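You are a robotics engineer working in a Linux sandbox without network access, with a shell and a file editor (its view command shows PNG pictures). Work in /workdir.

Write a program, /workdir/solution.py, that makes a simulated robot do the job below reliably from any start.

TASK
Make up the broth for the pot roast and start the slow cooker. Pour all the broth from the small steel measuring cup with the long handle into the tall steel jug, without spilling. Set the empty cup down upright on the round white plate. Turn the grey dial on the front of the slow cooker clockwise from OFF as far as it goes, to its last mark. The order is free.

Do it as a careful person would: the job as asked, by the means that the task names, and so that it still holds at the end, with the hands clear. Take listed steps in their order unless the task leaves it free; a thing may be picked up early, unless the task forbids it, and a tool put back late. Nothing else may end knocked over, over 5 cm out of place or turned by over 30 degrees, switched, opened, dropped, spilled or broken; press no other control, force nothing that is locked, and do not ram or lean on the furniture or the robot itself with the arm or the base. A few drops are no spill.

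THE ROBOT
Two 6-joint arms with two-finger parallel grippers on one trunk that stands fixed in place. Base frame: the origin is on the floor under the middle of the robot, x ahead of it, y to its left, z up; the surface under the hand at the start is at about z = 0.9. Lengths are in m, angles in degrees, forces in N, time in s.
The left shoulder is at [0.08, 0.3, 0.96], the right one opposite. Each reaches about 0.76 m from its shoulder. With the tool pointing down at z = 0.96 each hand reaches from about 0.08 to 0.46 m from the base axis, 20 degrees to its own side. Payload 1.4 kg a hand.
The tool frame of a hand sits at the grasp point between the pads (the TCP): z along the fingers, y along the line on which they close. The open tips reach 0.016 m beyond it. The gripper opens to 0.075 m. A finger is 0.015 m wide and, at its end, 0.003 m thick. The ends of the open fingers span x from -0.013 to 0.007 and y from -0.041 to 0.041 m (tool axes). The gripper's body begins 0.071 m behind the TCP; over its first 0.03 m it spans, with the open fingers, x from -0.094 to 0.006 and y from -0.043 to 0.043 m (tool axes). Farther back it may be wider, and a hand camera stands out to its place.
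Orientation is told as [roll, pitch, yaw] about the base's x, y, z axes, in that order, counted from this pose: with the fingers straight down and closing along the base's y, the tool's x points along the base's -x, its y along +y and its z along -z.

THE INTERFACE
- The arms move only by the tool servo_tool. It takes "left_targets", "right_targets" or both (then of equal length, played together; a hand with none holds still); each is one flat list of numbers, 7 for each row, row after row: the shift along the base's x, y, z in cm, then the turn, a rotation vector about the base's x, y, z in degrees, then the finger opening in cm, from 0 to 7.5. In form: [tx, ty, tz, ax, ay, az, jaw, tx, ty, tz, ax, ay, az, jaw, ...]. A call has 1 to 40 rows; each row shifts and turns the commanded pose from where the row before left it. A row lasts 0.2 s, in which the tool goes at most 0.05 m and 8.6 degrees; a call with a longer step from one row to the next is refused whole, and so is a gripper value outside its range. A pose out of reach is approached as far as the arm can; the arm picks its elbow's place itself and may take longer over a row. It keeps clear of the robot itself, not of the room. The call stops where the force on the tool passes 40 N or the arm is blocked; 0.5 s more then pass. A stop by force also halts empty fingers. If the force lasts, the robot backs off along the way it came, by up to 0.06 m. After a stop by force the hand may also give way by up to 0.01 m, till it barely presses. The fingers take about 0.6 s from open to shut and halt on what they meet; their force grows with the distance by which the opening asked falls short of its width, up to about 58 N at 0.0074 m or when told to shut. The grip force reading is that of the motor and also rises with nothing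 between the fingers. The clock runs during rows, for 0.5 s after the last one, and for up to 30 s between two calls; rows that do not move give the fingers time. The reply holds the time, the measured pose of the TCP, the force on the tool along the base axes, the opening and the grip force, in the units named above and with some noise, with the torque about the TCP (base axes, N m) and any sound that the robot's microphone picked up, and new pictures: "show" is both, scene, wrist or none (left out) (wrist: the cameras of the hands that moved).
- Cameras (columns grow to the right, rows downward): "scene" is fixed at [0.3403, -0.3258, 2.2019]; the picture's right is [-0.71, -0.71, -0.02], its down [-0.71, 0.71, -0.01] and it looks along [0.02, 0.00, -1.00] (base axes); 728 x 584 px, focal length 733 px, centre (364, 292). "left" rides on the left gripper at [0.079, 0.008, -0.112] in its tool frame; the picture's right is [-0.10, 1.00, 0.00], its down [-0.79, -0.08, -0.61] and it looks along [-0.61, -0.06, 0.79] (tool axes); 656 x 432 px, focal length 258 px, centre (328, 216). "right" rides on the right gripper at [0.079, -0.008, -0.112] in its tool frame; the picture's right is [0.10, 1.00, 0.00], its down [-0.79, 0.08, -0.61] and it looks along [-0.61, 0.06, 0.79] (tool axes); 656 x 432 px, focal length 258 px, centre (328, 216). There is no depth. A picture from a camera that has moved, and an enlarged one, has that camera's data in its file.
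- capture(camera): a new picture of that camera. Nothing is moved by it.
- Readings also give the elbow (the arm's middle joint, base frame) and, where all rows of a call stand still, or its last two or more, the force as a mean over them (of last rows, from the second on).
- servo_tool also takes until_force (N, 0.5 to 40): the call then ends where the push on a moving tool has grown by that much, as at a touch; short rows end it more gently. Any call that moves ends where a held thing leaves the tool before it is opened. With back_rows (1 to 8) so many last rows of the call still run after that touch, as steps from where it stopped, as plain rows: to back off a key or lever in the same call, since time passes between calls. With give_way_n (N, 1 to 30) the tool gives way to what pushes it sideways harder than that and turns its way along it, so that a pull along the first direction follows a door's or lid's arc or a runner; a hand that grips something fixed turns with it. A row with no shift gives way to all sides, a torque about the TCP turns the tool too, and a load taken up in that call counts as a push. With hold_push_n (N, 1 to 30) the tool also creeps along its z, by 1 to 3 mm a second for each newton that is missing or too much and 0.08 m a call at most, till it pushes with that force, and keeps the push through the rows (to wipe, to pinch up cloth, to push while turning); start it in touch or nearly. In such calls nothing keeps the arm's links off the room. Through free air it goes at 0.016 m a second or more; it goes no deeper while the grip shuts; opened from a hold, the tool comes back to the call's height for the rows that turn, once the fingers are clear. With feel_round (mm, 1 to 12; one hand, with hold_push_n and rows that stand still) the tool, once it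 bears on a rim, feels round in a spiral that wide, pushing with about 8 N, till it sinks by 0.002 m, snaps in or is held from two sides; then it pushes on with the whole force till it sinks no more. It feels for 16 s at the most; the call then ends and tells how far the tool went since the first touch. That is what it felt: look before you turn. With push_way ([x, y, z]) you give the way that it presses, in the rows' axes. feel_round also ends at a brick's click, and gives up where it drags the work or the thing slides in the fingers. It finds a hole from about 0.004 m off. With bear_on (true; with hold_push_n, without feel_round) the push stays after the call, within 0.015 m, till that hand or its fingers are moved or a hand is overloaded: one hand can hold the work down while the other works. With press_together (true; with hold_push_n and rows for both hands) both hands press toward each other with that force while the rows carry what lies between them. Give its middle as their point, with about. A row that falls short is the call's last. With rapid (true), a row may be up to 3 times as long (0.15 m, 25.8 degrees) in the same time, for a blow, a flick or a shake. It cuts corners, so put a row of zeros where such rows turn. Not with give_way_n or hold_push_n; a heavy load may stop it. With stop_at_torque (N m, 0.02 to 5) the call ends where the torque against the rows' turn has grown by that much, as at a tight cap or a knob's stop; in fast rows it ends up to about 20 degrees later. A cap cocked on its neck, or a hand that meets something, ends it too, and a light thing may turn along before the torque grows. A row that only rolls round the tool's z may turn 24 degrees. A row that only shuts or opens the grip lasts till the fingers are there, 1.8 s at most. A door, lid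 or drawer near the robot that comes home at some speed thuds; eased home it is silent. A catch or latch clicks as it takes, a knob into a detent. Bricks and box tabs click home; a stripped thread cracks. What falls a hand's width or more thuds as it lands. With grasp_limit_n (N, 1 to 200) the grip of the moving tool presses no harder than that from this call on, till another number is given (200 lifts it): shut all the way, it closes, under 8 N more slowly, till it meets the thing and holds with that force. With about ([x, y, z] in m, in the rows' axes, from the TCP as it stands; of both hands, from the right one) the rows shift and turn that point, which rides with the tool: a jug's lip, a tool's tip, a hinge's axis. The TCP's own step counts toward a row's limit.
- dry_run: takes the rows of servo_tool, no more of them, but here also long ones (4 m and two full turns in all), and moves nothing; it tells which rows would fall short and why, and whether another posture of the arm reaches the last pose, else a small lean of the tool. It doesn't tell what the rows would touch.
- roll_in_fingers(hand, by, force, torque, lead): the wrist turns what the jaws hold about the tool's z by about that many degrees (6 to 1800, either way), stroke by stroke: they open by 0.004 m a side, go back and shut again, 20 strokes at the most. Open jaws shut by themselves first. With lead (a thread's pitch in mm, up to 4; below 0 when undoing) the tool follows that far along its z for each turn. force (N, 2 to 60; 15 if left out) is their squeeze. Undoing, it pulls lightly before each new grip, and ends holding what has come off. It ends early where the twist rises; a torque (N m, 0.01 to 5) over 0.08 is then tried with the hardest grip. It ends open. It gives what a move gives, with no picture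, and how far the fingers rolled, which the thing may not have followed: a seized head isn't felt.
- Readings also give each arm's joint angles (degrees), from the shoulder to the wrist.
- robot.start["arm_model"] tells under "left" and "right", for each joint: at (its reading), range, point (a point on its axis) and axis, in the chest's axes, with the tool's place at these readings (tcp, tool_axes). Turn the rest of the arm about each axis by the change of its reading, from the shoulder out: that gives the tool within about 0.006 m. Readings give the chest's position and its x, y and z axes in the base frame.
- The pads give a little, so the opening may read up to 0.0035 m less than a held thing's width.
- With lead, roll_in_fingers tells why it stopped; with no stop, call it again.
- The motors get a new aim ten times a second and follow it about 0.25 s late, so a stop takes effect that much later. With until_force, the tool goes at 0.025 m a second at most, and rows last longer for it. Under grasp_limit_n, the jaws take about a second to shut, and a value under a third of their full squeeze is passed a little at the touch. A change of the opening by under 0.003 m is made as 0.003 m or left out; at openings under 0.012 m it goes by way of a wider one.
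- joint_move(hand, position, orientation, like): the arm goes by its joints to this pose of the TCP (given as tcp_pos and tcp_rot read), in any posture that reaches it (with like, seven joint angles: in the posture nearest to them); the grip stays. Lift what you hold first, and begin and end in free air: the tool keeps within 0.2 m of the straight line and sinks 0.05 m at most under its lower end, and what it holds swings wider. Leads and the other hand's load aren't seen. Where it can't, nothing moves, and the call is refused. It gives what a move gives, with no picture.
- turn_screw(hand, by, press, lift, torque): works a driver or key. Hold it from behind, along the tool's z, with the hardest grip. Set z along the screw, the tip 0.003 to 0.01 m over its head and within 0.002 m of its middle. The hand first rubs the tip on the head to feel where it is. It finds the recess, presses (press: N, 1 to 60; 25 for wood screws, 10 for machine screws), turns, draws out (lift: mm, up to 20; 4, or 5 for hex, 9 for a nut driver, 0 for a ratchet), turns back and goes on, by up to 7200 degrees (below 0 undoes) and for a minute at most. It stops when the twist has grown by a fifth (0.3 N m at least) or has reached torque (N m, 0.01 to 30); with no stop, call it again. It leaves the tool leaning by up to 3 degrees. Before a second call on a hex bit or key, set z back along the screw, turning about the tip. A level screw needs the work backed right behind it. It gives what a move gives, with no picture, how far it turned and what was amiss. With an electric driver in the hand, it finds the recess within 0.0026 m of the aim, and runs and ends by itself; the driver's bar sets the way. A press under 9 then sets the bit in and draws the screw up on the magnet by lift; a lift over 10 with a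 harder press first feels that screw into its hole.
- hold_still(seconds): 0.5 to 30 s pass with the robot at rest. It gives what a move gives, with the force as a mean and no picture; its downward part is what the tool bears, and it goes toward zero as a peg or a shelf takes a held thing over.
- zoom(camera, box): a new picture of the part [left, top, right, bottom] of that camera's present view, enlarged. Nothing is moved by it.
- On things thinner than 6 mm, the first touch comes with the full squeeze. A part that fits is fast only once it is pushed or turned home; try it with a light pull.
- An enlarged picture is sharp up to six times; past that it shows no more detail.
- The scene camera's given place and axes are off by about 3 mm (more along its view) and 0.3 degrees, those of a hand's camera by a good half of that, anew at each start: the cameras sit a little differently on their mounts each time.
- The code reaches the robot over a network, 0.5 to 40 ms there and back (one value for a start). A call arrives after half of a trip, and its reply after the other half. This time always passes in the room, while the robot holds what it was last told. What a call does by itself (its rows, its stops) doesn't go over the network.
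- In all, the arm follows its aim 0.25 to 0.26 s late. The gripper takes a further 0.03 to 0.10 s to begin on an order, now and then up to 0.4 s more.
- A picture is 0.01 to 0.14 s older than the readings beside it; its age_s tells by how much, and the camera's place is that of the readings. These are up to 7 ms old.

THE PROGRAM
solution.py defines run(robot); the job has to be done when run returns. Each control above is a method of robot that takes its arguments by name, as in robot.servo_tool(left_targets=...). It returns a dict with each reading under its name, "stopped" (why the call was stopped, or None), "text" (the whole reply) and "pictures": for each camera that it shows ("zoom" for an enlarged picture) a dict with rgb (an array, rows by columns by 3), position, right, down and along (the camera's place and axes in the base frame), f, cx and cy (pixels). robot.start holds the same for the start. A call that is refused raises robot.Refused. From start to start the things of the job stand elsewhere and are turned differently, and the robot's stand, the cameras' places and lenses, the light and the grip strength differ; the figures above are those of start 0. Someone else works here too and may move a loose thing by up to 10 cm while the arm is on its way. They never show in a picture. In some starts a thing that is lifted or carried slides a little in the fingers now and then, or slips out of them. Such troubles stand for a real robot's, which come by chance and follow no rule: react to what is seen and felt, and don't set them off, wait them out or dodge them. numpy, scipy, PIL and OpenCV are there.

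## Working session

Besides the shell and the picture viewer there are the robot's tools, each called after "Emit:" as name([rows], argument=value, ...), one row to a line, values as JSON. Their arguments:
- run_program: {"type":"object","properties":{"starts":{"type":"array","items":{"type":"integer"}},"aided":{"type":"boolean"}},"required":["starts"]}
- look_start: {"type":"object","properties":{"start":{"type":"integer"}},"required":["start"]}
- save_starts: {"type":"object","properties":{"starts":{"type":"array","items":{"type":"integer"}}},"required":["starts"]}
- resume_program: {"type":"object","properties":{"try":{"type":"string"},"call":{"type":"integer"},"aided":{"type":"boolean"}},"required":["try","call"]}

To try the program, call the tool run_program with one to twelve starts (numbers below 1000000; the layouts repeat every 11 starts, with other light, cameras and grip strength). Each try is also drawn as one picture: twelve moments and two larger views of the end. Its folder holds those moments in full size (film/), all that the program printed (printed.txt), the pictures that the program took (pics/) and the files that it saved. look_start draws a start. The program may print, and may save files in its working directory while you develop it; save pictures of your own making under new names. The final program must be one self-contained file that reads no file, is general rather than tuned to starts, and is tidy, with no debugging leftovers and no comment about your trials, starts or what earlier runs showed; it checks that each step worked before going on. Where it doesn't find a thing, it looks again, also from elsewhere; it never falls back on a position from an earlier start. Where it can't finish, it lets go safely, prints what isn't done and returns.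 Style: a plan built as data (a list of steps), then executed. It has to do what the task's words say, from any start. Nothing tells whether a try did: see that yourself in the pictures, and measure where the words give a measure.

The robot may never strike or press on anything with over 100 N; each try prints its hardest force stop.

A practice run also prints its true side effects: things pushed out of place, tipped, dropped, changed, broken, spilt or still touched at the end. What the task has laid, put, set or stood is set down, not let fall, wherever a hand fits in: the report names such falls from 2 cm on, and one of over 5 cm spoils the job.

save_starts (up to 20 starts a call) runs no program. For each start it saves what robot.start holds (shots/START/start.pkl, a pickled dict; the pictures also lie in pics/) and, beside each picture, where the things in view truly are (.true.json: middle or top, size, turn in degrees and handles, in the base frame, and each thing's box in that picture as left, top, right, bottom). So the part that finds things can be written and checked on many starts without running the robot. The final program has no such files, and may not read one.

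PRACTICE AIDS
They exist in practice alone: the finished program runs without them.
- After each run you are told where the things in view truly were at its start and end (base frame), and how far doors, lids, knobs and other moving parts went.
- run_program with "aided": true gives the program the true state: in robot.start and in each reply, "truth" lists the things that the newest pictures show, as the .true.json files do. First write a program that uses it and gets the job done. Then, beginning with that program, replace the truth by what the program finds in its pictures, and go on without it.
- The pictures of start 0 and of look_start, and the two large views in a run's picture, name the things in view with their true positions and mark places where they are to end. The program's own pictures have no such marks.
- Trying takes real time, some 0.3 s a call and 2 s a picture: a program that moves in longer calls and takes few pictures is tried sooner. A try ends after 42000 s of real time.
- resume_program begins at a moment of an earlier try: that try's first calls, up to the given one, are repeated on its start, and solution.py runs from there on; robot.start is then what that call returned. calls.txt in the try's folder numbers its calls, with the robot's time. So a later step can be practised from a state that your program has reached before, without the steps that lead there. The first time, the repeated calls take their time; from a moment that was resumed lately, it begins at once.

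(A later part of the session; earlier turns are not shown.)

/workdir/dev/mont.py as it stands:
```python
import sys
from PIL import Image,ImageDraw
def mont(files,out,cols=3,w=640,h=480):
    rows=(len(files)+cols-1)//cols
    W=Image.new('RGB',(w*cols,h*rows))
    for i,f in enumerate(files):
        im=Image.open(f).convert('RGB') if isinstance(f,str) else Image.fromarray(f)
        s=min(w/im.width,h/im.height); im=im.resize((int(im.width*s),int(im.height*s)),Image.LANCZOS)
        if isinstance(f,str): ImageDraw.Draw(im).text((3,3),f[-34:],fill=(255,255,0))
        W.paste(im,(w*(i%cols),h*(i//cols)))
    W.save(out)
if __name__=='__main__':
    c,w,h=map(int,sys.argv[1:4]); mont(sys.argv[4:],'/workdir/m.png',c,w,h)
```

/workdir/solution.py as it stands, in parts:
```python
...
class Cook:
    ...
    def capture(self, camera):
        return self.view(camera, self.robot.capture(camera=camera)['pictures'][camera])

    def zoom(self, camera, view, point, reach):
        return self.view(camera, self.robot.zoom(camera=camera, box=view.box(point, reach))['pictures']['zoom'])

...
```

View /workdir/m.png

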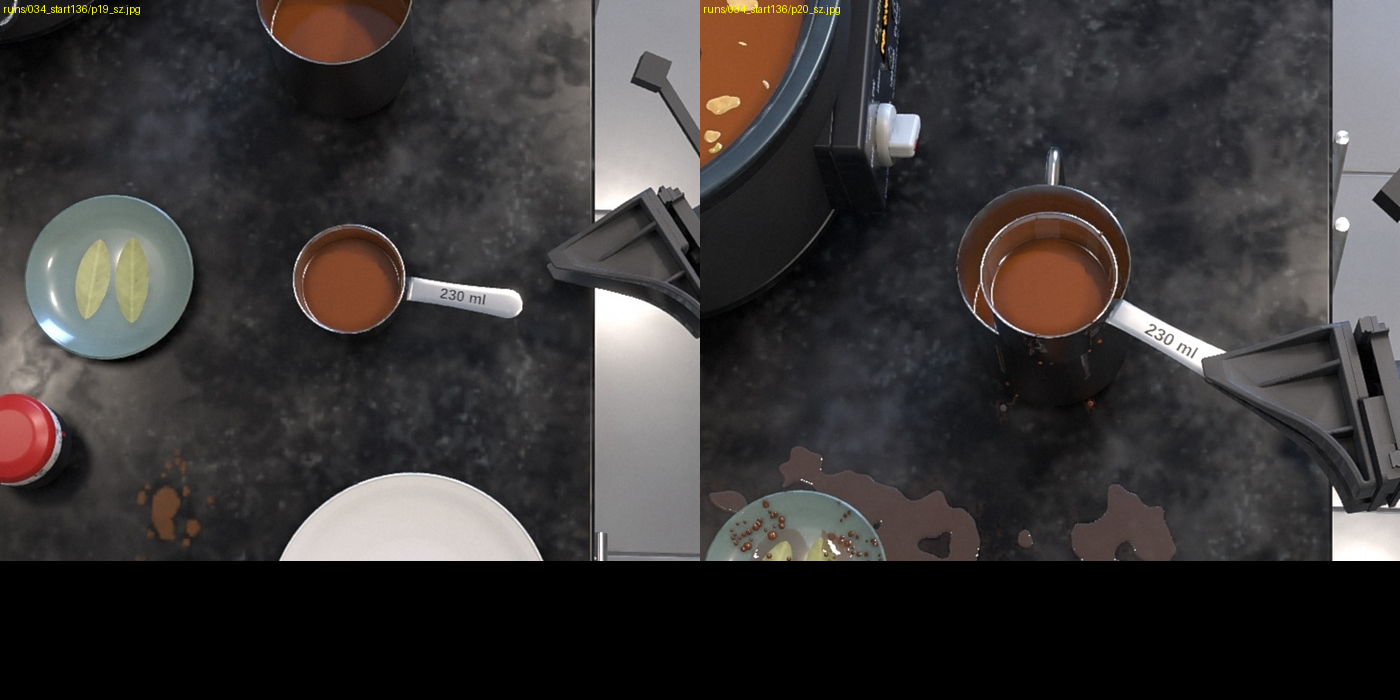

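```bash
cd /workdir; awk '$1+0>=76 && $1+0<=95' runs/034_start136/trace.txt | cut -c1-220; cat src/d_planning.py | sed -n 1,260p
```

```text
  76.6     r # 47 1 [0.52  0.032 0.947] err [-1.  0. -3.] [-0.   0.2 -0.1] gap 0.0359 0.0 F [0.4, 0.6, 1.0] [-0.08, 0.13, -0.03] 
  76.6 confirm cup
  76.6    pic p19_sz # 48 cup ([0.619, 0.055, 0.926], 172.0, 0) jug ([0.675, -0.16, 0.964], 89.0, 0) dial -60.0
  76.6    cup [0.669 0.049 0.951] yaw 173 merit 0.97
  79.2     r # 49 8 [0.566 0.063 0.955] err [-1.  2.  5.] [ 0.9 -0.8 -0.1] gap 0.0359 0.0 F [-7.0, -4.4, 3.6] [0.04, 0.01, -0.07] 
  79.9     r # 50 1 [0.568 0.062 0.95 ] err [1. 1. 0.] [-0.2  0.1  0.2] gap 0.0359 0.1 F [0.7, -0.3, 0.7] [0.03, 0.01, -0.07] 
  81.3     r # 51 3 [0.569 0.063 0.953] err [1. 1. 3.] [ 0.2 -0.7  0.3] gap 0.0023 51.0 F [-2.0, 0.1, 0.5] [0.01, -0.03, 0.0] 
  82.2     r # 52 2 [0.569 0.062 0.956] err [ 1.  1. -6.] [-0.2 -0.1  0.2] gap 0.0023 50.7 F [1.4, 1.9, -2.9] [0.13, -0.21, 0.04] 
  83.6     r # 53 4 [0.567 0.061 0.956] err [ -0.  -0. -29.] [-2.9  4.5  0.2] gap 0.0023 50.9 F [2.1, 0.9, -2.3] [-0.09, 0.12, 0.04] 
  85.1     r # 54 5 [0.568 0.06  0.97 ] err [  0.  -2. -15.] [-0.5  1.7 -0.2] gap 0.0023 51.1 F [1.8, 1.5, -4.0] [-0.01, 0.28, -0.01] 
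  86.3     r # 55 3 [0.568 0.06  0.979] err [ 0. -2. -6.] [-0.1  0.7 -0.1] gap 0.0023 51.1 F [0.1, 0.5, -4.7] [0.05, 0.2, -0.03] 
  87.0     r # 56 1 [0.568 0.061 0.986] err [ 1. -0.  1.] [ 0.1 -0.4 -0.1] gap 0.0023 50.8 F [-1.0, -1.3, -1.7] [-0.06, 0.35, -0.03] 
  87.0    safest pour: right risk 0.00 cost 0.00 lean 90 at [ 0.102  0.    -0.001]
  87.0 travel
  92.1     r # 57 22 [ 0.579 -0.044  1.126] err [ 2.  2. 29.] [ 0.2 -3.3  0.3] gap 0.0023 51.3 F [0.2, 0.1, 0.5] [0.06, 0.21, 0.03] 
  92.9     r # 58 1 [ 0.579 -0.044  1.126] err [ 2.  2. 29.] [ 0.2 -3.3  0.3] gap 0.0023 51.0 F [0.2, 0.3, 0.0] [0.04, 0.27, 0.0] 
  94.4     r # 59 5 [ 0.577 -0.047  1.097] err [-0. -1.  0.] [-0.1 -0.6 -0.4] gap 0.0023 50.7 F [0.5, 1.1, 0.6] [0.0, 0.17, -0.02] 
  94.4    pic p20_sz # 60 cup ([0.629, -0.08, 1.076], 152.0, 2) jug ([0.675, -0.16, 0.964], 89.0, 0) dial -60.0
  94.4    find_rim [ 0.673 -0.101  1.099] yaw 2 merit 0.69
  94.4    line_up [ 0.004 -0.009  0.   ]

# ---------------------------------------------------------------------------- choosing how to do things
# The planners try many ways at once and keep the one with the least risk.

CUP_JAW, JUG_JAW, DIAL_JAW = 0.036, 0.045, 0.036
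HOVER, JUG_RELIEF = 0.06, 0.018
DIAL_OVERTURN, DIAL_SQUEEZE, FULL_TILT = 12.0, 35, 112.0
# The fingers lie flat on and under the handle, with the cup on the side of the hand's camera.
CUP_GRIPS = [Pose(np.array([0.102, 0, -0.001]), tool_axes(90.0, 180.0 - sense * skew, 90.0 * sense))
             for sense in (-1, 1) for skew in range(-20, 121, 10)]


@dataclass(frozen=True)
class Option:
    """A way to do something: with which arm, the tool's pose on the thing, and the thing's poses."""
    risk: float
    cost: float
    side: str
    grip: Pose
    path: Pose


def best_of(risks, bother, side, grip, paths):
    costs = risks + np.ravel(bother)
    best = costs.argmin()
    return Option(risks[best], costs[best], side, grip, paths[best])


def safe(options):
    """The options that are not too risky, the best first."""
    return sorted((option for option in options if option.risk < TOO_RISKY), key=lambda option: option.cost)


def safest(options, what):
    if not safe(options):
        raise Trouble(f'there is no safe way to {what}')
    return safe(options)[0]


def grid(*axes):
    """Every combination of the values, as columns that broadcast against a path."""
    return [values.reshape(-1, 1).astype(float) for values in np.meshgrid(*axes, indexing='ij')]


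def facing(side, point):
    return float(bearing(point - SWIVEL[side]))


def raised(pose, by):
    return pose.shifted(np.asarray(by)[..., None] * Z)


def backed(tool, by=HOVER):
    return tool.shifted(-by * tool.R[..., 2])


def withdrawn(tool):
    """A little up and back from where the tool is at work."""
    return raised(backed(tool, 0.04), 0.035)


def plan_route(scene, side, start, goal, jaw, load=NO_LOAD):
    """Poses along a way that goes up, across above everything, and down again."""
    def corner(pose, height, inward):
        back = unit(flat(pose.p - SWIVEL[side]))
        return pose.shifted(max(0.0, height - pose.p[2]) * Z - inward * back)

    routes = []
    for height, first, last in itertools.product((1.1, 1.14, 1.19), (0, 0.05, 0.1, 0.16), (0, 0.05, 0.1, 0.16)):
        corners = [start, corner(start, height, first), corner(goal, height, last), goal]
        way = [pose for a, b in zip(corners, corners[1:]) if np.abs(difference(a, b)).max() > 1e-6
               for pose in between(a, b, SWIVEL[side])] or [goal]
        risks = arm_risk(scene, side, stack(way), jaw, load)
        routes.append((risks.max() + risks.mean() + 0.2 * (first + last + height), risks.max(), way))
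    _, risk, way = min(routes, key=lambda route: route[0])
    if risk > max(TOO_RISKY, 1.5 * float(arm_risk(scene, side, start, jaw, load))):
        raise Trouble(f'the {side} arm has no free way')
    return way


def plan_park(scene, view, side, rank, grip=None):
    """A pose of rest that hides little from the scene camera; a higher rank gives another one.

    With a grip on the cup, the hand stays level.
    """
    swings = np.array([60.0, 90.0, 30.0, 115.0, 5.0] if grip is None else [60.0, 40.0, 20.0, 0.0, -20.0])
    azimuths = SIDES[side] * swings
    if grip is None:
        tools, load = Pose(SWIVEL[side] + 0.22 * heading(azimuths) + 0.16 * Z, tool_axes(42.0, azimuths)), NO_LOAD
    else:
        axes = (held_toward(grip, SWIVEL[side], azimuths) @ grip).R
        tools, load = Pose(SWIVEL[side] + 0.42 * heading(azimuths) + 0.15 * Z, axes), cup_in_hand(grip)
    body = np.concatenate([hand_balls(WIDE_OPEN), load])[:, :3]
    body = view.project(np.concatenate([tools.carry(body), posture(side, tools)[2]], -2))
    cost = 0.001 * np.abs(swings - 60) + arm_risk(without(scene, 'cup'), side, tools, WIDE_OPEN, load)
    for pose in scene.values():
        beside = np.linalg.norm(body - view.project(pose.p), axis=-1).min(-1) / view.scale(pose.p)
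        cost = cost + np.maximum(0.22 - beside, 0) * 5
    return tools[np.argsort(cost)[rank]]


def lookouts(side):
    """Poses high over the counter in which the hand's camera looks down beside the fingers."""
    azimuths = SIDES[side] * np.arange(-30.0, 76.0, 15.0)
    return Pose(SWIVEL[side] + 0.46 * heading(azimuths) + 0.22 * Z, tool_axes(46.0, azimuths, 100.0 * SIDES[side]))


def plan_look(scene, side, points, tool, jaw):
    """A pose near the tool's from which the hand's camera looks well down on these points."""
    dip, height, back, over = grid((0, 10, 20, 30), np.arange(0.075, 0.16, 0.02), np.arange(0, 0.16, 0.025),
                                   (0, 0.5, 1, 1.5))
    middle, forward = points.mean(0), unit(flat(tool.R[:, 2]))
    tools = Pose(middle + (1 - over) * flat(tool.p - middle) + height * Z - back * forward,
                 turn(np.cross(Z, forward), dip[:, 0]) @ tool.R)
    cameras = tools @ HAND_CAMERA
    seen = cameras.inverse().carry(points)
    off_picture = (np.degrees(np.abs(np.arctan2(seen[..., :2], seen[..., 2:]))) - (30, 42)).max((1, 2))
    too_flat = 29 - np.degrees(np.arcsin(unit(cameras.p - middle)[:, 2]))
    poor = 0.05 * np.maximum(off_picture, 0) + 0.01 * np.maximum(too_flat, 0) ** 2
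    bother = 3 * np.linalg.norm(tools.p - tool.p, axis=-1) + 0.005 * dip[:, 0]
    return tools[np.argmin(3 * arm_risk(scene, side, tools, jaw) + poor + bother)]


def on_dial(cooker, angles):
    return cooker @ Pose(np.zeros(3), turn(X, angles))


def plan_dial(scene):
    """The fingers take the dial's rib with the hand tilted toward the pointer, which keeps the camera
    off the counter."""
    angles = np.r_[DIAL_OFF, np.linspace(DIAL_OFF, DIAL_LAST + DIAL_OVERTURN, 12), DIAL_LAST]
    away = np.r_[HOVER, np.zeros(12), HOVER]
    dials = on_dial(scene['cooker'], angles) @ Pose(-away[:, None] * X)
    options = []
    for side, tilt in itertools.product(SIDES, (17, 18.5, 20, 23, 26)):
        axes = tool_axes(90.0 - tilt, 0.0)
        grip = Pose(-0.012 * X - axes @ (-0.003, 0, TIP), axes)
        risk = arm_risk(without(scene, 'dial'), side, dials @ grip, DIAL_JAW).max()
        options.append(Option(risk, risk + 0.01 * abs(tilt - 20), side, grip, dials))
    return safest(options, 'reach the dial')


def jug_way(scene, goal):
    """The jug's poses on its way to a goal, if need be round the dial, and their risk."""
    jug, outward = scene['jug'], -scene['cooker'].R[:, 0]
    shares = np.linspace(0, 1, 9)
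    ways = []
    for away in (0.0, 0.02, 0.04):
        places = jug.p + shares[:, None] * (goal.p - jug.p) + away * (shares % 1 > 0)[:, None] * outward
        way = upright(places, jug.yaw + shares * wrap(goal.yaw - jug.yaw))
        ways.append((body_risk(without(scene, 'jug'), JUG_BALLS, raised(way, 0.04)).max() + 2 * away, way))
    return min(ways, key=lambda item: item[0])


def jug_moves(scene, goal):
    """The jug is pinched by its rim and drawn to a goal. Gives each arm's option.

    It is too heavy to be lifted at arm's length, and pushed by its rim it would tip. So the fingers
    take it on the side to which it goes and bear a part of its weight.
    """
    jug, rest = scene['jug'], without(scene, 'jug')
    crowding, way = jug_way(scene, goal)
    ends = way[[0, -1]]
    options = []
    for side in SIDES:
        swing, lean, flank = grid(np.arange(-40, 41, 10), (35, 42, 48, 54, 60), (-90, 90))
        azimuth = facing(side, (jug.p + goal.p) / 2) + swing - jug.yaw
        grips = Pose(JUG_R * heading(azimuth + flank) + 0.003 * heading(azimuth) - 0.012 * Z, tool_axes(lean, azimuth))
        tools = ends @ grips
        taking = np.max([arm_risk({**rest, 'jug': ends}, side, tool, JUG_JAW)
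                         for tool in (tools, backed(tools, 0.03), withdrawn(tools))], (0, 2))
        drawing = arm_risk(rest, side, way @ grips, 0.005).max(-1)
        askew = np.abs(wrap(jug.yaw + azimuth + flank - bearing(goal.p - jug.p)))
        bother = 0.002 * (np.abs(swing) + np.abs(lean - 45)) + (askew / 70) ** 2
        best = best_of(np.maximum(taking, drawing) + crowding, bother, side, None, grips)
        options.append(replace(best, grip=best.path[0], path=way))
    return options


def hindrance(dial, jug):
    """The risk that the jug adds to a way of turning the dial."""
    tools = dial.path @ dial.grip
    return (arm_risk({'jug': jug}, dial.side, tools, DIAL_JAW) - arm_risk({}, dial.side, tools, DIAL_JAW)).max()


def moves_to(scene, view, goals):
    """The moves of the jug to any of these goals. Near, bare places that the scene camera sees cost least."""
    options = []
    for goal in goals:
        hidden = not view.sees(goal.carry(ring(JUG_R))).all()
        bother = 2 * apart(goal, scene['jug']) + hidden + 0.4 * clutter(view, goal.p)
        options += [replace(move, cost=move.cost + bother) for move in jug_moves(scene, goal)]
    return options


def plan_room(scene, view):
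    """A move of the jug that frees the way to the dial, or None if it is not in the way."""
    dial, jug = plan_dial(without(scene, 'jug')), scene['jug']
    if hindrance(dial, jug) < danger(0.02):
        return None
    places = scene['cooker'].carry(np.array([(-out, left, jug.p[2] - DIAL_Z) for out in (0.13, 0.165, 0.2)
                                             for left in np.arange(-0.33, 0.34, 0.03)]))
    goals = [Pose(place, jug.R) for place in places if hindrance(dial, Pose(place, jug.R)) < danger(0.035)]
    return safest(moves_to(scene, view, goals), 'move the jug aside')


def plan_return(scene, home):
    """A move of the jug back to its place, or just short of it if that is cramped."""
    outward = -scene['cooker'].R[:, 0]
    return safest([replace(move, cost=move.cost + 25 * short) for short in (0.0, 0.012, 0.025)
                   for move in jug_moves(scene, home.shifted(short * outward))], 'put the jug back')


def dipped(tool):
    """A level tool pointed a little downward, which lifts the hand's body off the counter."""
    return tool @ Pose(np.zeros(3), turn(X, 6.0 * tool.R[..., 2, 1]))


def cup_approach(tool):
    """The tool's poses on its way to a cup's handle: above, before and at it."""
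    tool = dipped(tool)
    before = tool.shifted(-0.055 * unit(flat(tool.R[..., 2])))
    return [raised(before, HOVER), before, tool]


def grasp_risk(scene, side, grip, cups):
    """The risk of coming to the handle of cups that stand at these poses, or of leaving it."""
    return np.max([arm_risk({**scene, 'cup': cups}, side, tool, CUP_JAW) for tool in cup_approach(cups @ grip)], 0)


def held_toward(grip, place, azimuth):
    """The poses of a level cup for a tool that points toward an azimuth."""
    return upright(place, azimuth - bearing(grip.R[:, 2]))


def pouring(jug, grip, azimuth, tilt):
    """The cup's poses while the wrist rolls to tip it over.

    Some broth runs down the wall and drips off the bottom edge, so lip and bottom edge are both
    kept over the jug's mouth.
    """
    spout = unit(flat(grip.R[:, 0]))
    level = held_toward(grip, jug.p, azimuth)
    ahead = 0.5 * CUP_H * np.sin(np.radians(tilt)) - 0.011
    above = 0.02 + CUP_H * np.maximum(np.cos(np.radians(tilt)), 0)
    lip = Pose(ahead[:, None] * spout + above[:, None] * Z, turn(np.cross(Z, spout), tilt))
    return level @ lip @ Pose(-CUP_R * spout)


def plan_pour(scene, side, grip):
    swing, = grid(np.arange(-70, 71, 10))
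    cups = pouring(scene['jug'], grip, facing(side, scene['jug'].p) + swing, np.linspace(0, FULL_TILT, 29))
    risks = arm_risk(without(scene, 'cup'), side, cups[:, ::4] @ grip, 0.003)
    risks = risks + body_risk(without(scene, 'cup', 'jug'), CUP_BALLS, cups[:, ::4])
    return best_of(risks.max(-1), 0.001 * np.abs(swing), side, grip, cups)


def plan_serve(scene, side, grip):
    """The cup stands in the plate's middle, or a little toward the hand if that keeps it off the rim."""
    swing, aside = map(np.ravel, grid(np.arange(-70, 71, 10), (0, 0.012)))
```

```bash
cd /workdir; cat dev/trace.py; cat dev/x_slip.py; cat build.sh
```

```text
# ======================= development trace (not part of the final program)
import pickle, functools
np.set_printoptions(suppress=True, precision=3, linewidth=200)
_T = {'n': 0, 'truth': {}, 'time': 0, 'cook': None}
_LOG = open('trace.txt', 'w')
def log(*a):
    print(f"{_T['time']:6.1f}", *a, file=_LOG, flush=True)
class Spy:
    def __init__(s, r): s.r = r; s.start = r.start; s.Refused = r.Refused; s.calls = 0
    def __getattr__(s, name):
        def call(**kw):
            rep = getattr(s.r, name)(**kw); s.calls += 1
            _T['time'] = rep.get('time', _T['time'])
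            for t in rep.get('truth') or []: _T['truth'][t['name']] = t
            if name in ('capture', 'zoom'):
                pic = rep['pictures']['zoom' if name == 'zoom' else kw['camera']]; _T['n'] += 1
                c = _T['cook']; f = f"p{_T['n']:02d}_{kw['camera'][0]}{'z' if name == 'zoom' else ''}"
                a = c.arms.get(kw['camera']); K = a and a.pose @ a.reading.inverse()
                pickle.dump(dict(pic=pic, fix=K and (np.array(K.p), np.array(K.R)), truth=rep.get('truth'), scene={k: (np.array(v.p), np.array(v.R)) for k, v in c.scene.items()},
                                 tcp={k: (np.array(a.pose.p), np.array(a.pose.R)) for k, a in c.arms.items()},
                                 load=c.load and (c.load.name, c.load.arm.side, np.array(c.load.grip.p), np.array(c.load.grip.R))), open(f + '.pkl', 'wb'))
                cv2.imwrite(f + '.jpg', pic['rgb'][..., ::-1])
                tr = {t['name']: t for t in rep.get('truth') or []}
                log('   pic', f, '#', s.calls, *[f"{n.split()[-1]} {tr[n].get('now') if 'dial' in n else (tr[n]['centre'], tr[n].get('yaw'), tr[n].get('tilt'))}" for n in ('measuring cup', 'steel jug', 'heat dial') if n in tr])
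            else:
                odd = [l for l in rep['text'].split('\n') if not l.startswith(('time:', 'left_', 'right_', 'chest', 'left joints allow', 'right joints allow'))]
                side = 'left' if 'left_targets' in kw else 'right'
                a = _T['cook'].arms[side]; a.read(rep); m = difference(a.goal, a.pose)
                log('   ', side[0], '#', s.calls, len(kw.get(side + '_targets', [])) // 7, a.pose.p, 'err', (m[:3] * 1000).round(), m[3:].round(1), 'gap', a.gap, rep[side + '_grasp_force'], 'F', rep[side + '_ft_force'], rep[side + '_ft_torque'], rep['stopped'] or '', *odd)
            return rep
        return call
def _wrap(owner, name, show=None):
    f = owner[name] if isinstance(owner, dict) else getattr(owner, name)
    @functools.wraps(f)
    def g(*a, **k):
        if show is None: log(name, *[x for x in a if isinstance(x, (str, int, float))])
        try: r = f(*a, **k)
        except Trouble as e: log('  TROUBLE', name, e); raise
        if show: log('  ', name, show(r, *a))
        return r
    if isinstance(owner, dict): owner[name] = g
    else: setattr(owner, name, g)
def _found(r, *a): return r and f"{r[0].p} yaw {r[0].yaw:.0f} merit {r[1]:.2f}"
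def _opt(r, *a): return f"{r.side} risk {r.risk:.2f} cost {r.cost:.2f}" + (f" lean {np.degrees(np.arccos(-r.grip.R[2, 2])):.0f} at {r.grip.p}" if r.grip is not None else '')
for _n in FINDERS: _wrap(FINDERS, _n, _found)
_wrap(globals(), 'find_rim', _found)
_wrap(globals(), 'sight', lambda r, v, o, T, tcp: r and f"merit {r[1]:.2f} shift {(r[0].p - T.p) * 1000} turn {rotvec(r[0].R @ T.R.T).round(1)}")
_wrap(globals(), 'dial_angle', lambda r, *a: np.round(r, 2))
_wrap(globals(), 'safest', lambda r, o, what: what + ': ' + _opt(r))
_wrap(Cook, 'line_up', lambda r, *a: r)
for _n in ('lift_cup', 'move_jug', 'put_down', 'let_go', 'swing_handle', 'rest_cup', 'recover', 'park', 'locate', 'travel', 'confirm'): _wrap(Cook, _n)
_wrap(Arm, 'learn', lambda r, s, *a: f'{s.bias[:6].round(1)} {(s.bias[6:] * 1000).round()}')
_attempt = attempt
def attempt(cook, step):
    log('STEP', step.goal); return _attempt(cook, step)
_init = Cook.__init__
def _init2(self, robot):
    _init(self, robot); _T['cook'] = self
Cook.__init__ = _init2
_run = run
def run(robot):
    _run(Spy(robot))
import numpy as np, cv2
def run(robot):
    def look(tag):
        r = robot.capture(camera='right')
        cv2.imwrite(f'x_{tag}.jpg', r['pictures']['right']['rgb'][::-1, ::-1, ::-1])
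        s = robot.capture(camera='scene')
        t = {t['name']: t for t in s['truth']}.get('measuring cup')
        print('   ', tag, t and (t['centre'], t.get('yaw'), t.get('tilt')))
    look(0)
    for i in range(1, 7):
        r = robot.servo_tool(right_targets=[0, 0, 1.6, 0, 0, 0, 0] * 2, show='none')
        print(r['time'], r['right_tcp_pos'], r['right_tcp_rot'], r['right_finger_gap'], r['right_grasp_force'], r['stopped'])
        look(i)
        if r['stopped']: break
#!/bin/sh
cd /workdir
for f in src/*.py; do cat $f; [ $f = src/f_job.py ] || echo; done > final.py
cat final.py "$@" > solution.py
python3 -c "import ast;ast.parse(open('/workdir/solution.py').read())"
```

```bash
cd /workdir; cat > dev/x_look.py <<'EOF'
import cv2
def run(robot):
    r = robot.capture(camera='right')
    cv2.imwrite('x_hand.jpg', r['pictures']['right']['rgb'][::-1, ::-1, ::-1])
    s = robot.zoom(camera='scene', box=[100, 60, 340, 252])
    cv2.imwrite('x_scene.jpg', s['pictures']['zoom']['rgb'][..., ::-1])
    for reply in (r, s):
        t = {t['name']: t for t in reply['truth']}.get('measuring cup')
        print(t and (t['centre'], t.get('yaw'), t.get('tilt')))
    print(robot.start['right_tcp_pos'], robot.start['right_tcp_rot'], robot.start['right_finger_gap'])
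EOF
cp dev/x_look.py solution.py
```

```text
(no output)
```

Emit:
resume_program(try="034_start136", call=56, aided=true)

```text
start 136: the program ran to its end; ended at 87 s after 2 calls; force stops 0; side effects: measuring cup is still touched; picture: runs/035_start136/film.png
truly, at the start (base frame, m): measuring cup middle [0.649, 0.073, 0.926], turned 86.0 degrees; steel jug middle [0.675, -0.16, 0.964], turned 89.0 degrees; side plate middle [0.61, 0.282, 0.91], turned 85.0 degrees; heat dial middle [0.786, -0.255, 0.972], turned to -60.0 degrees (shut -60.0, open 60.0); top drawer unit drawer middle [0.712, 0.312, 0.779], slid to 0.0 (shut 0.0, open 0.475); second drawer unit drawer middle [0.712, 0.312, 0.635], slid to 0.0 (shut 0.0, open 0.475); red potato middle [0.813, 0.294, 0.939], turned -45.0 degrees; left pantry cupboard door middle [0.514, -0.151, 0.511], turned to 0.0 degrees (shut 0.0, open 108.0); right pantry cupboard door middle [0.514, -0.449, 0.511], turned to 0.0 degrees (shut 0.0, open 108.0); red potato middle [0.828, 0.391, 0.939], turned -61.0 degrees
truly, at the end (base frame, m): measuring cup middle [0.619, 0.053, 0.964], turned 172.0 degrees; steel jug middle [0.675, -0.16, 0.964], turned 89.0 degrees; side plate middle [0.61, 0.282, 0.91], turned 85.0 degrees; heat dial middle [0.786, -0.255, 0.972], turned to -60.0 degrees (shut -60.0, open 60.0); bay leaf middle [0.825, 0.044, 0.905], turned -86.0 degrees; herb dish middle [0.84, 0.044, 0.909], turned -90.0 degrees; bay leaf middle [0.854, 0.044, 0.905], turned -95.0 degrees; red potato middle [0.813, 0.294, 0.939], turned -45.0 degrees; dial middle [0.89, 0.169, 0.948], turned to 0.0 degrees (shut 0.0, open 355.0); kitchen timer middle [0.89, 0.169, 0.917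], turned -78.0 degrees; top drawer unit drawer middle [0.712, 0.312, 0.779], slid to 0.0 (shut 0.0, open 0.475); red potato middle [0.888, 0.299, 0.941], turned 16.0 degrees; celery slice middle [0.877, -0.192, 1.065], turned -137.0 degrees; onion piece middle [0.881, -0.201, 1.066], turned -26.0 degrees; garlic bit middle [0.85, -0.237, 1.067], turned -47.0 degrees; onion piece middle [0.895, -0.186, 1.065], turned -9.0 degrees
truly, parts that move: heat dial turns from -60 (shut) to 60 (open) degrees: -60 at the start, -60 to -60 on the way, -60 at the end; top drawer unit drawer slides from 0 (shut) to 475 (open) mm: 0 at the start, 0 to 0 on the way, 0 at the end; second drawer unit drawer slides from 0 (shut) to 475 (open) mm: 0 at the start, 0 to 0 on the way, 0 at the end; left pantry cupboard door turns from 0 (shut) to 108 (open) degrees: 0 at the start, 0 to 0 on the way, 0 at the end; right pantry cupboard door turns from 0 (shut) to 108 (open) degrees: 0 at the start, 0 to 0 on the way, 0 at the end; dial turns from 0 (shut) to 355 (open) degrees: 0 at the start, 0 to 0 on the way, 0 at the end
([0.619, 0.053, 0.964], 172.0, 2)
([0.619, 0.053, 0.964], 172.0, 2)
[0.5687, 0.0584, 0.965] [-88.0, -1.6, 121.9] 0.0023
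```

Emit:
resume_program(try="034_start136", call=57, aided=true)

```text
start 136: the program ran to its end; ended at 92 s after 2 calls; force stops 0; side effects: spilled 8 ml or g; measuring cup is still touched; something was spilt; picture: runs/036_start136/film.png
truly, at the start (base frame, m): measuring cup middle [0.649, 0.073, 0.926], turned 86.0 degrees; steel jug middle [0.675, -0.16, 0.964], turned 89.0 degrees; side plate middle [0.61, 0.282, 0.91], turned 85.0 degrees; heat dial middle [0.786, -0.255, 0.972], turned to -60.0 degrees (shut -60.0, open 60.0); top drawer unit drawer middle [0.712, 0.312, 0.779], slid to 0.0 (shut 0.0, open 0.475); second drawer unit drawer middle [0.712, 0.312, 0.635], slid to 0.0 (shut 0.0, open 0.475); red potato middle [0.813, 0.294, 0.939], turned -45.0 degrees; left pantry cupboard door middle [0.514, -0.151, 0.511], turned to 0.0 degrees (shut 0.0, open 108.0); right pantry cupboard door middle [0.514, -0.449, 0.511], turned to 0.0 degrees (shut 0.0, open 108.0); red potato middle [0.828, 0.391, 0.939], turned -61.0 degrees
truly, at the end (base frame, m): measuring cup middle [0.632, -0.075, 1.107], turned 152.0 degrees; steel jug middle [0.675, -0.16, 0.964], turned 89.0 degrees; side plate middle [0.61, 0.282, 0.91], turned 85.0 degrees; heat dial middle [0.786, -0.255, 0.972], turned to -60.0 degrees (shut -60.0, open 60.0); garlic bit middle [0.85, -0.237, 1.067], turned -47.0 degrees; celery slice middle [0.877, -0.192, 1.065], turned -137.0 degrees; bay leaf middle [0.825, 0.044, 0.905], turned -86.0 degrees; onion piece middle [0.881, -0.201, 1.066], turned -26.0 degrees; onion piece middle [0.874, -0.223, 1.065], turned -162.0 degrees; herb dish middle [0.84, 0.044, 0.909], turned -90.0 degrees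; onion piece middle [0.895, -0.186, 1.065], turned -9.0 degrees; onion piece middle [0.897, -0.198, 1.065], turned -1.0 degrees; onion piece middle [0.907, -0.176, 1.066], turned -21.0 degrees; bay leaf middle [0.859, 0.044, 0.905], turned -106.0 degrees; onion piece middle [0.901, -0.212, 1.065], turned 0.0 degrees; onion piece middle [0.928, -0.171, 1.066], turned -82.0 degrees
truly, parts that move: heat dial turns from -60 (shut) to 60 (open) degrees: -60 at the start, -60 to -60 on the way, -60 at the end; top drawer unit drawer slides from 0 (shut) to 475 (open) mm: 0 at the start, 0 to 0 on the way, 0 at the end; second drawer unit drawer slides from 0 (shut) to 475 (open) mm: 0 at the start, 0 to 0 on the way, 0 at the end; left pantry cupboard door turns from 0 (shut) to 108 (open) degrees: 0 at the start, 0 to 0 on the way, 0 at the end; right pantry cupboard door turns from 0 (shut) to 108 (open) degrees: 0 at the start, 0 to 0 on the way, 0 at the end; dial turns from 0 (shut) to 355 (open) degrees: 0 at the start, 0 to 0 on the way, 0 at the end
([0.632, -0.075, 1.107], 152.0, 5)
([0.632, -0.075, 1.107], 152.0, 5)
[0.5815, -0.0442, 1.1058] [-91.0, -0.7, 103.8] 0.0023
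```

```bash
cd /workdir; ./build.sh dev/trace.py; python3 dev/mont.py 2 760 520 runs/035_start136/x_hand.jpg runs/036_start136/x_hand.jpg runs/035_start136/x_scene.jpg runs/036_start136/x_scene.jpg
```

```text
(no output)
```

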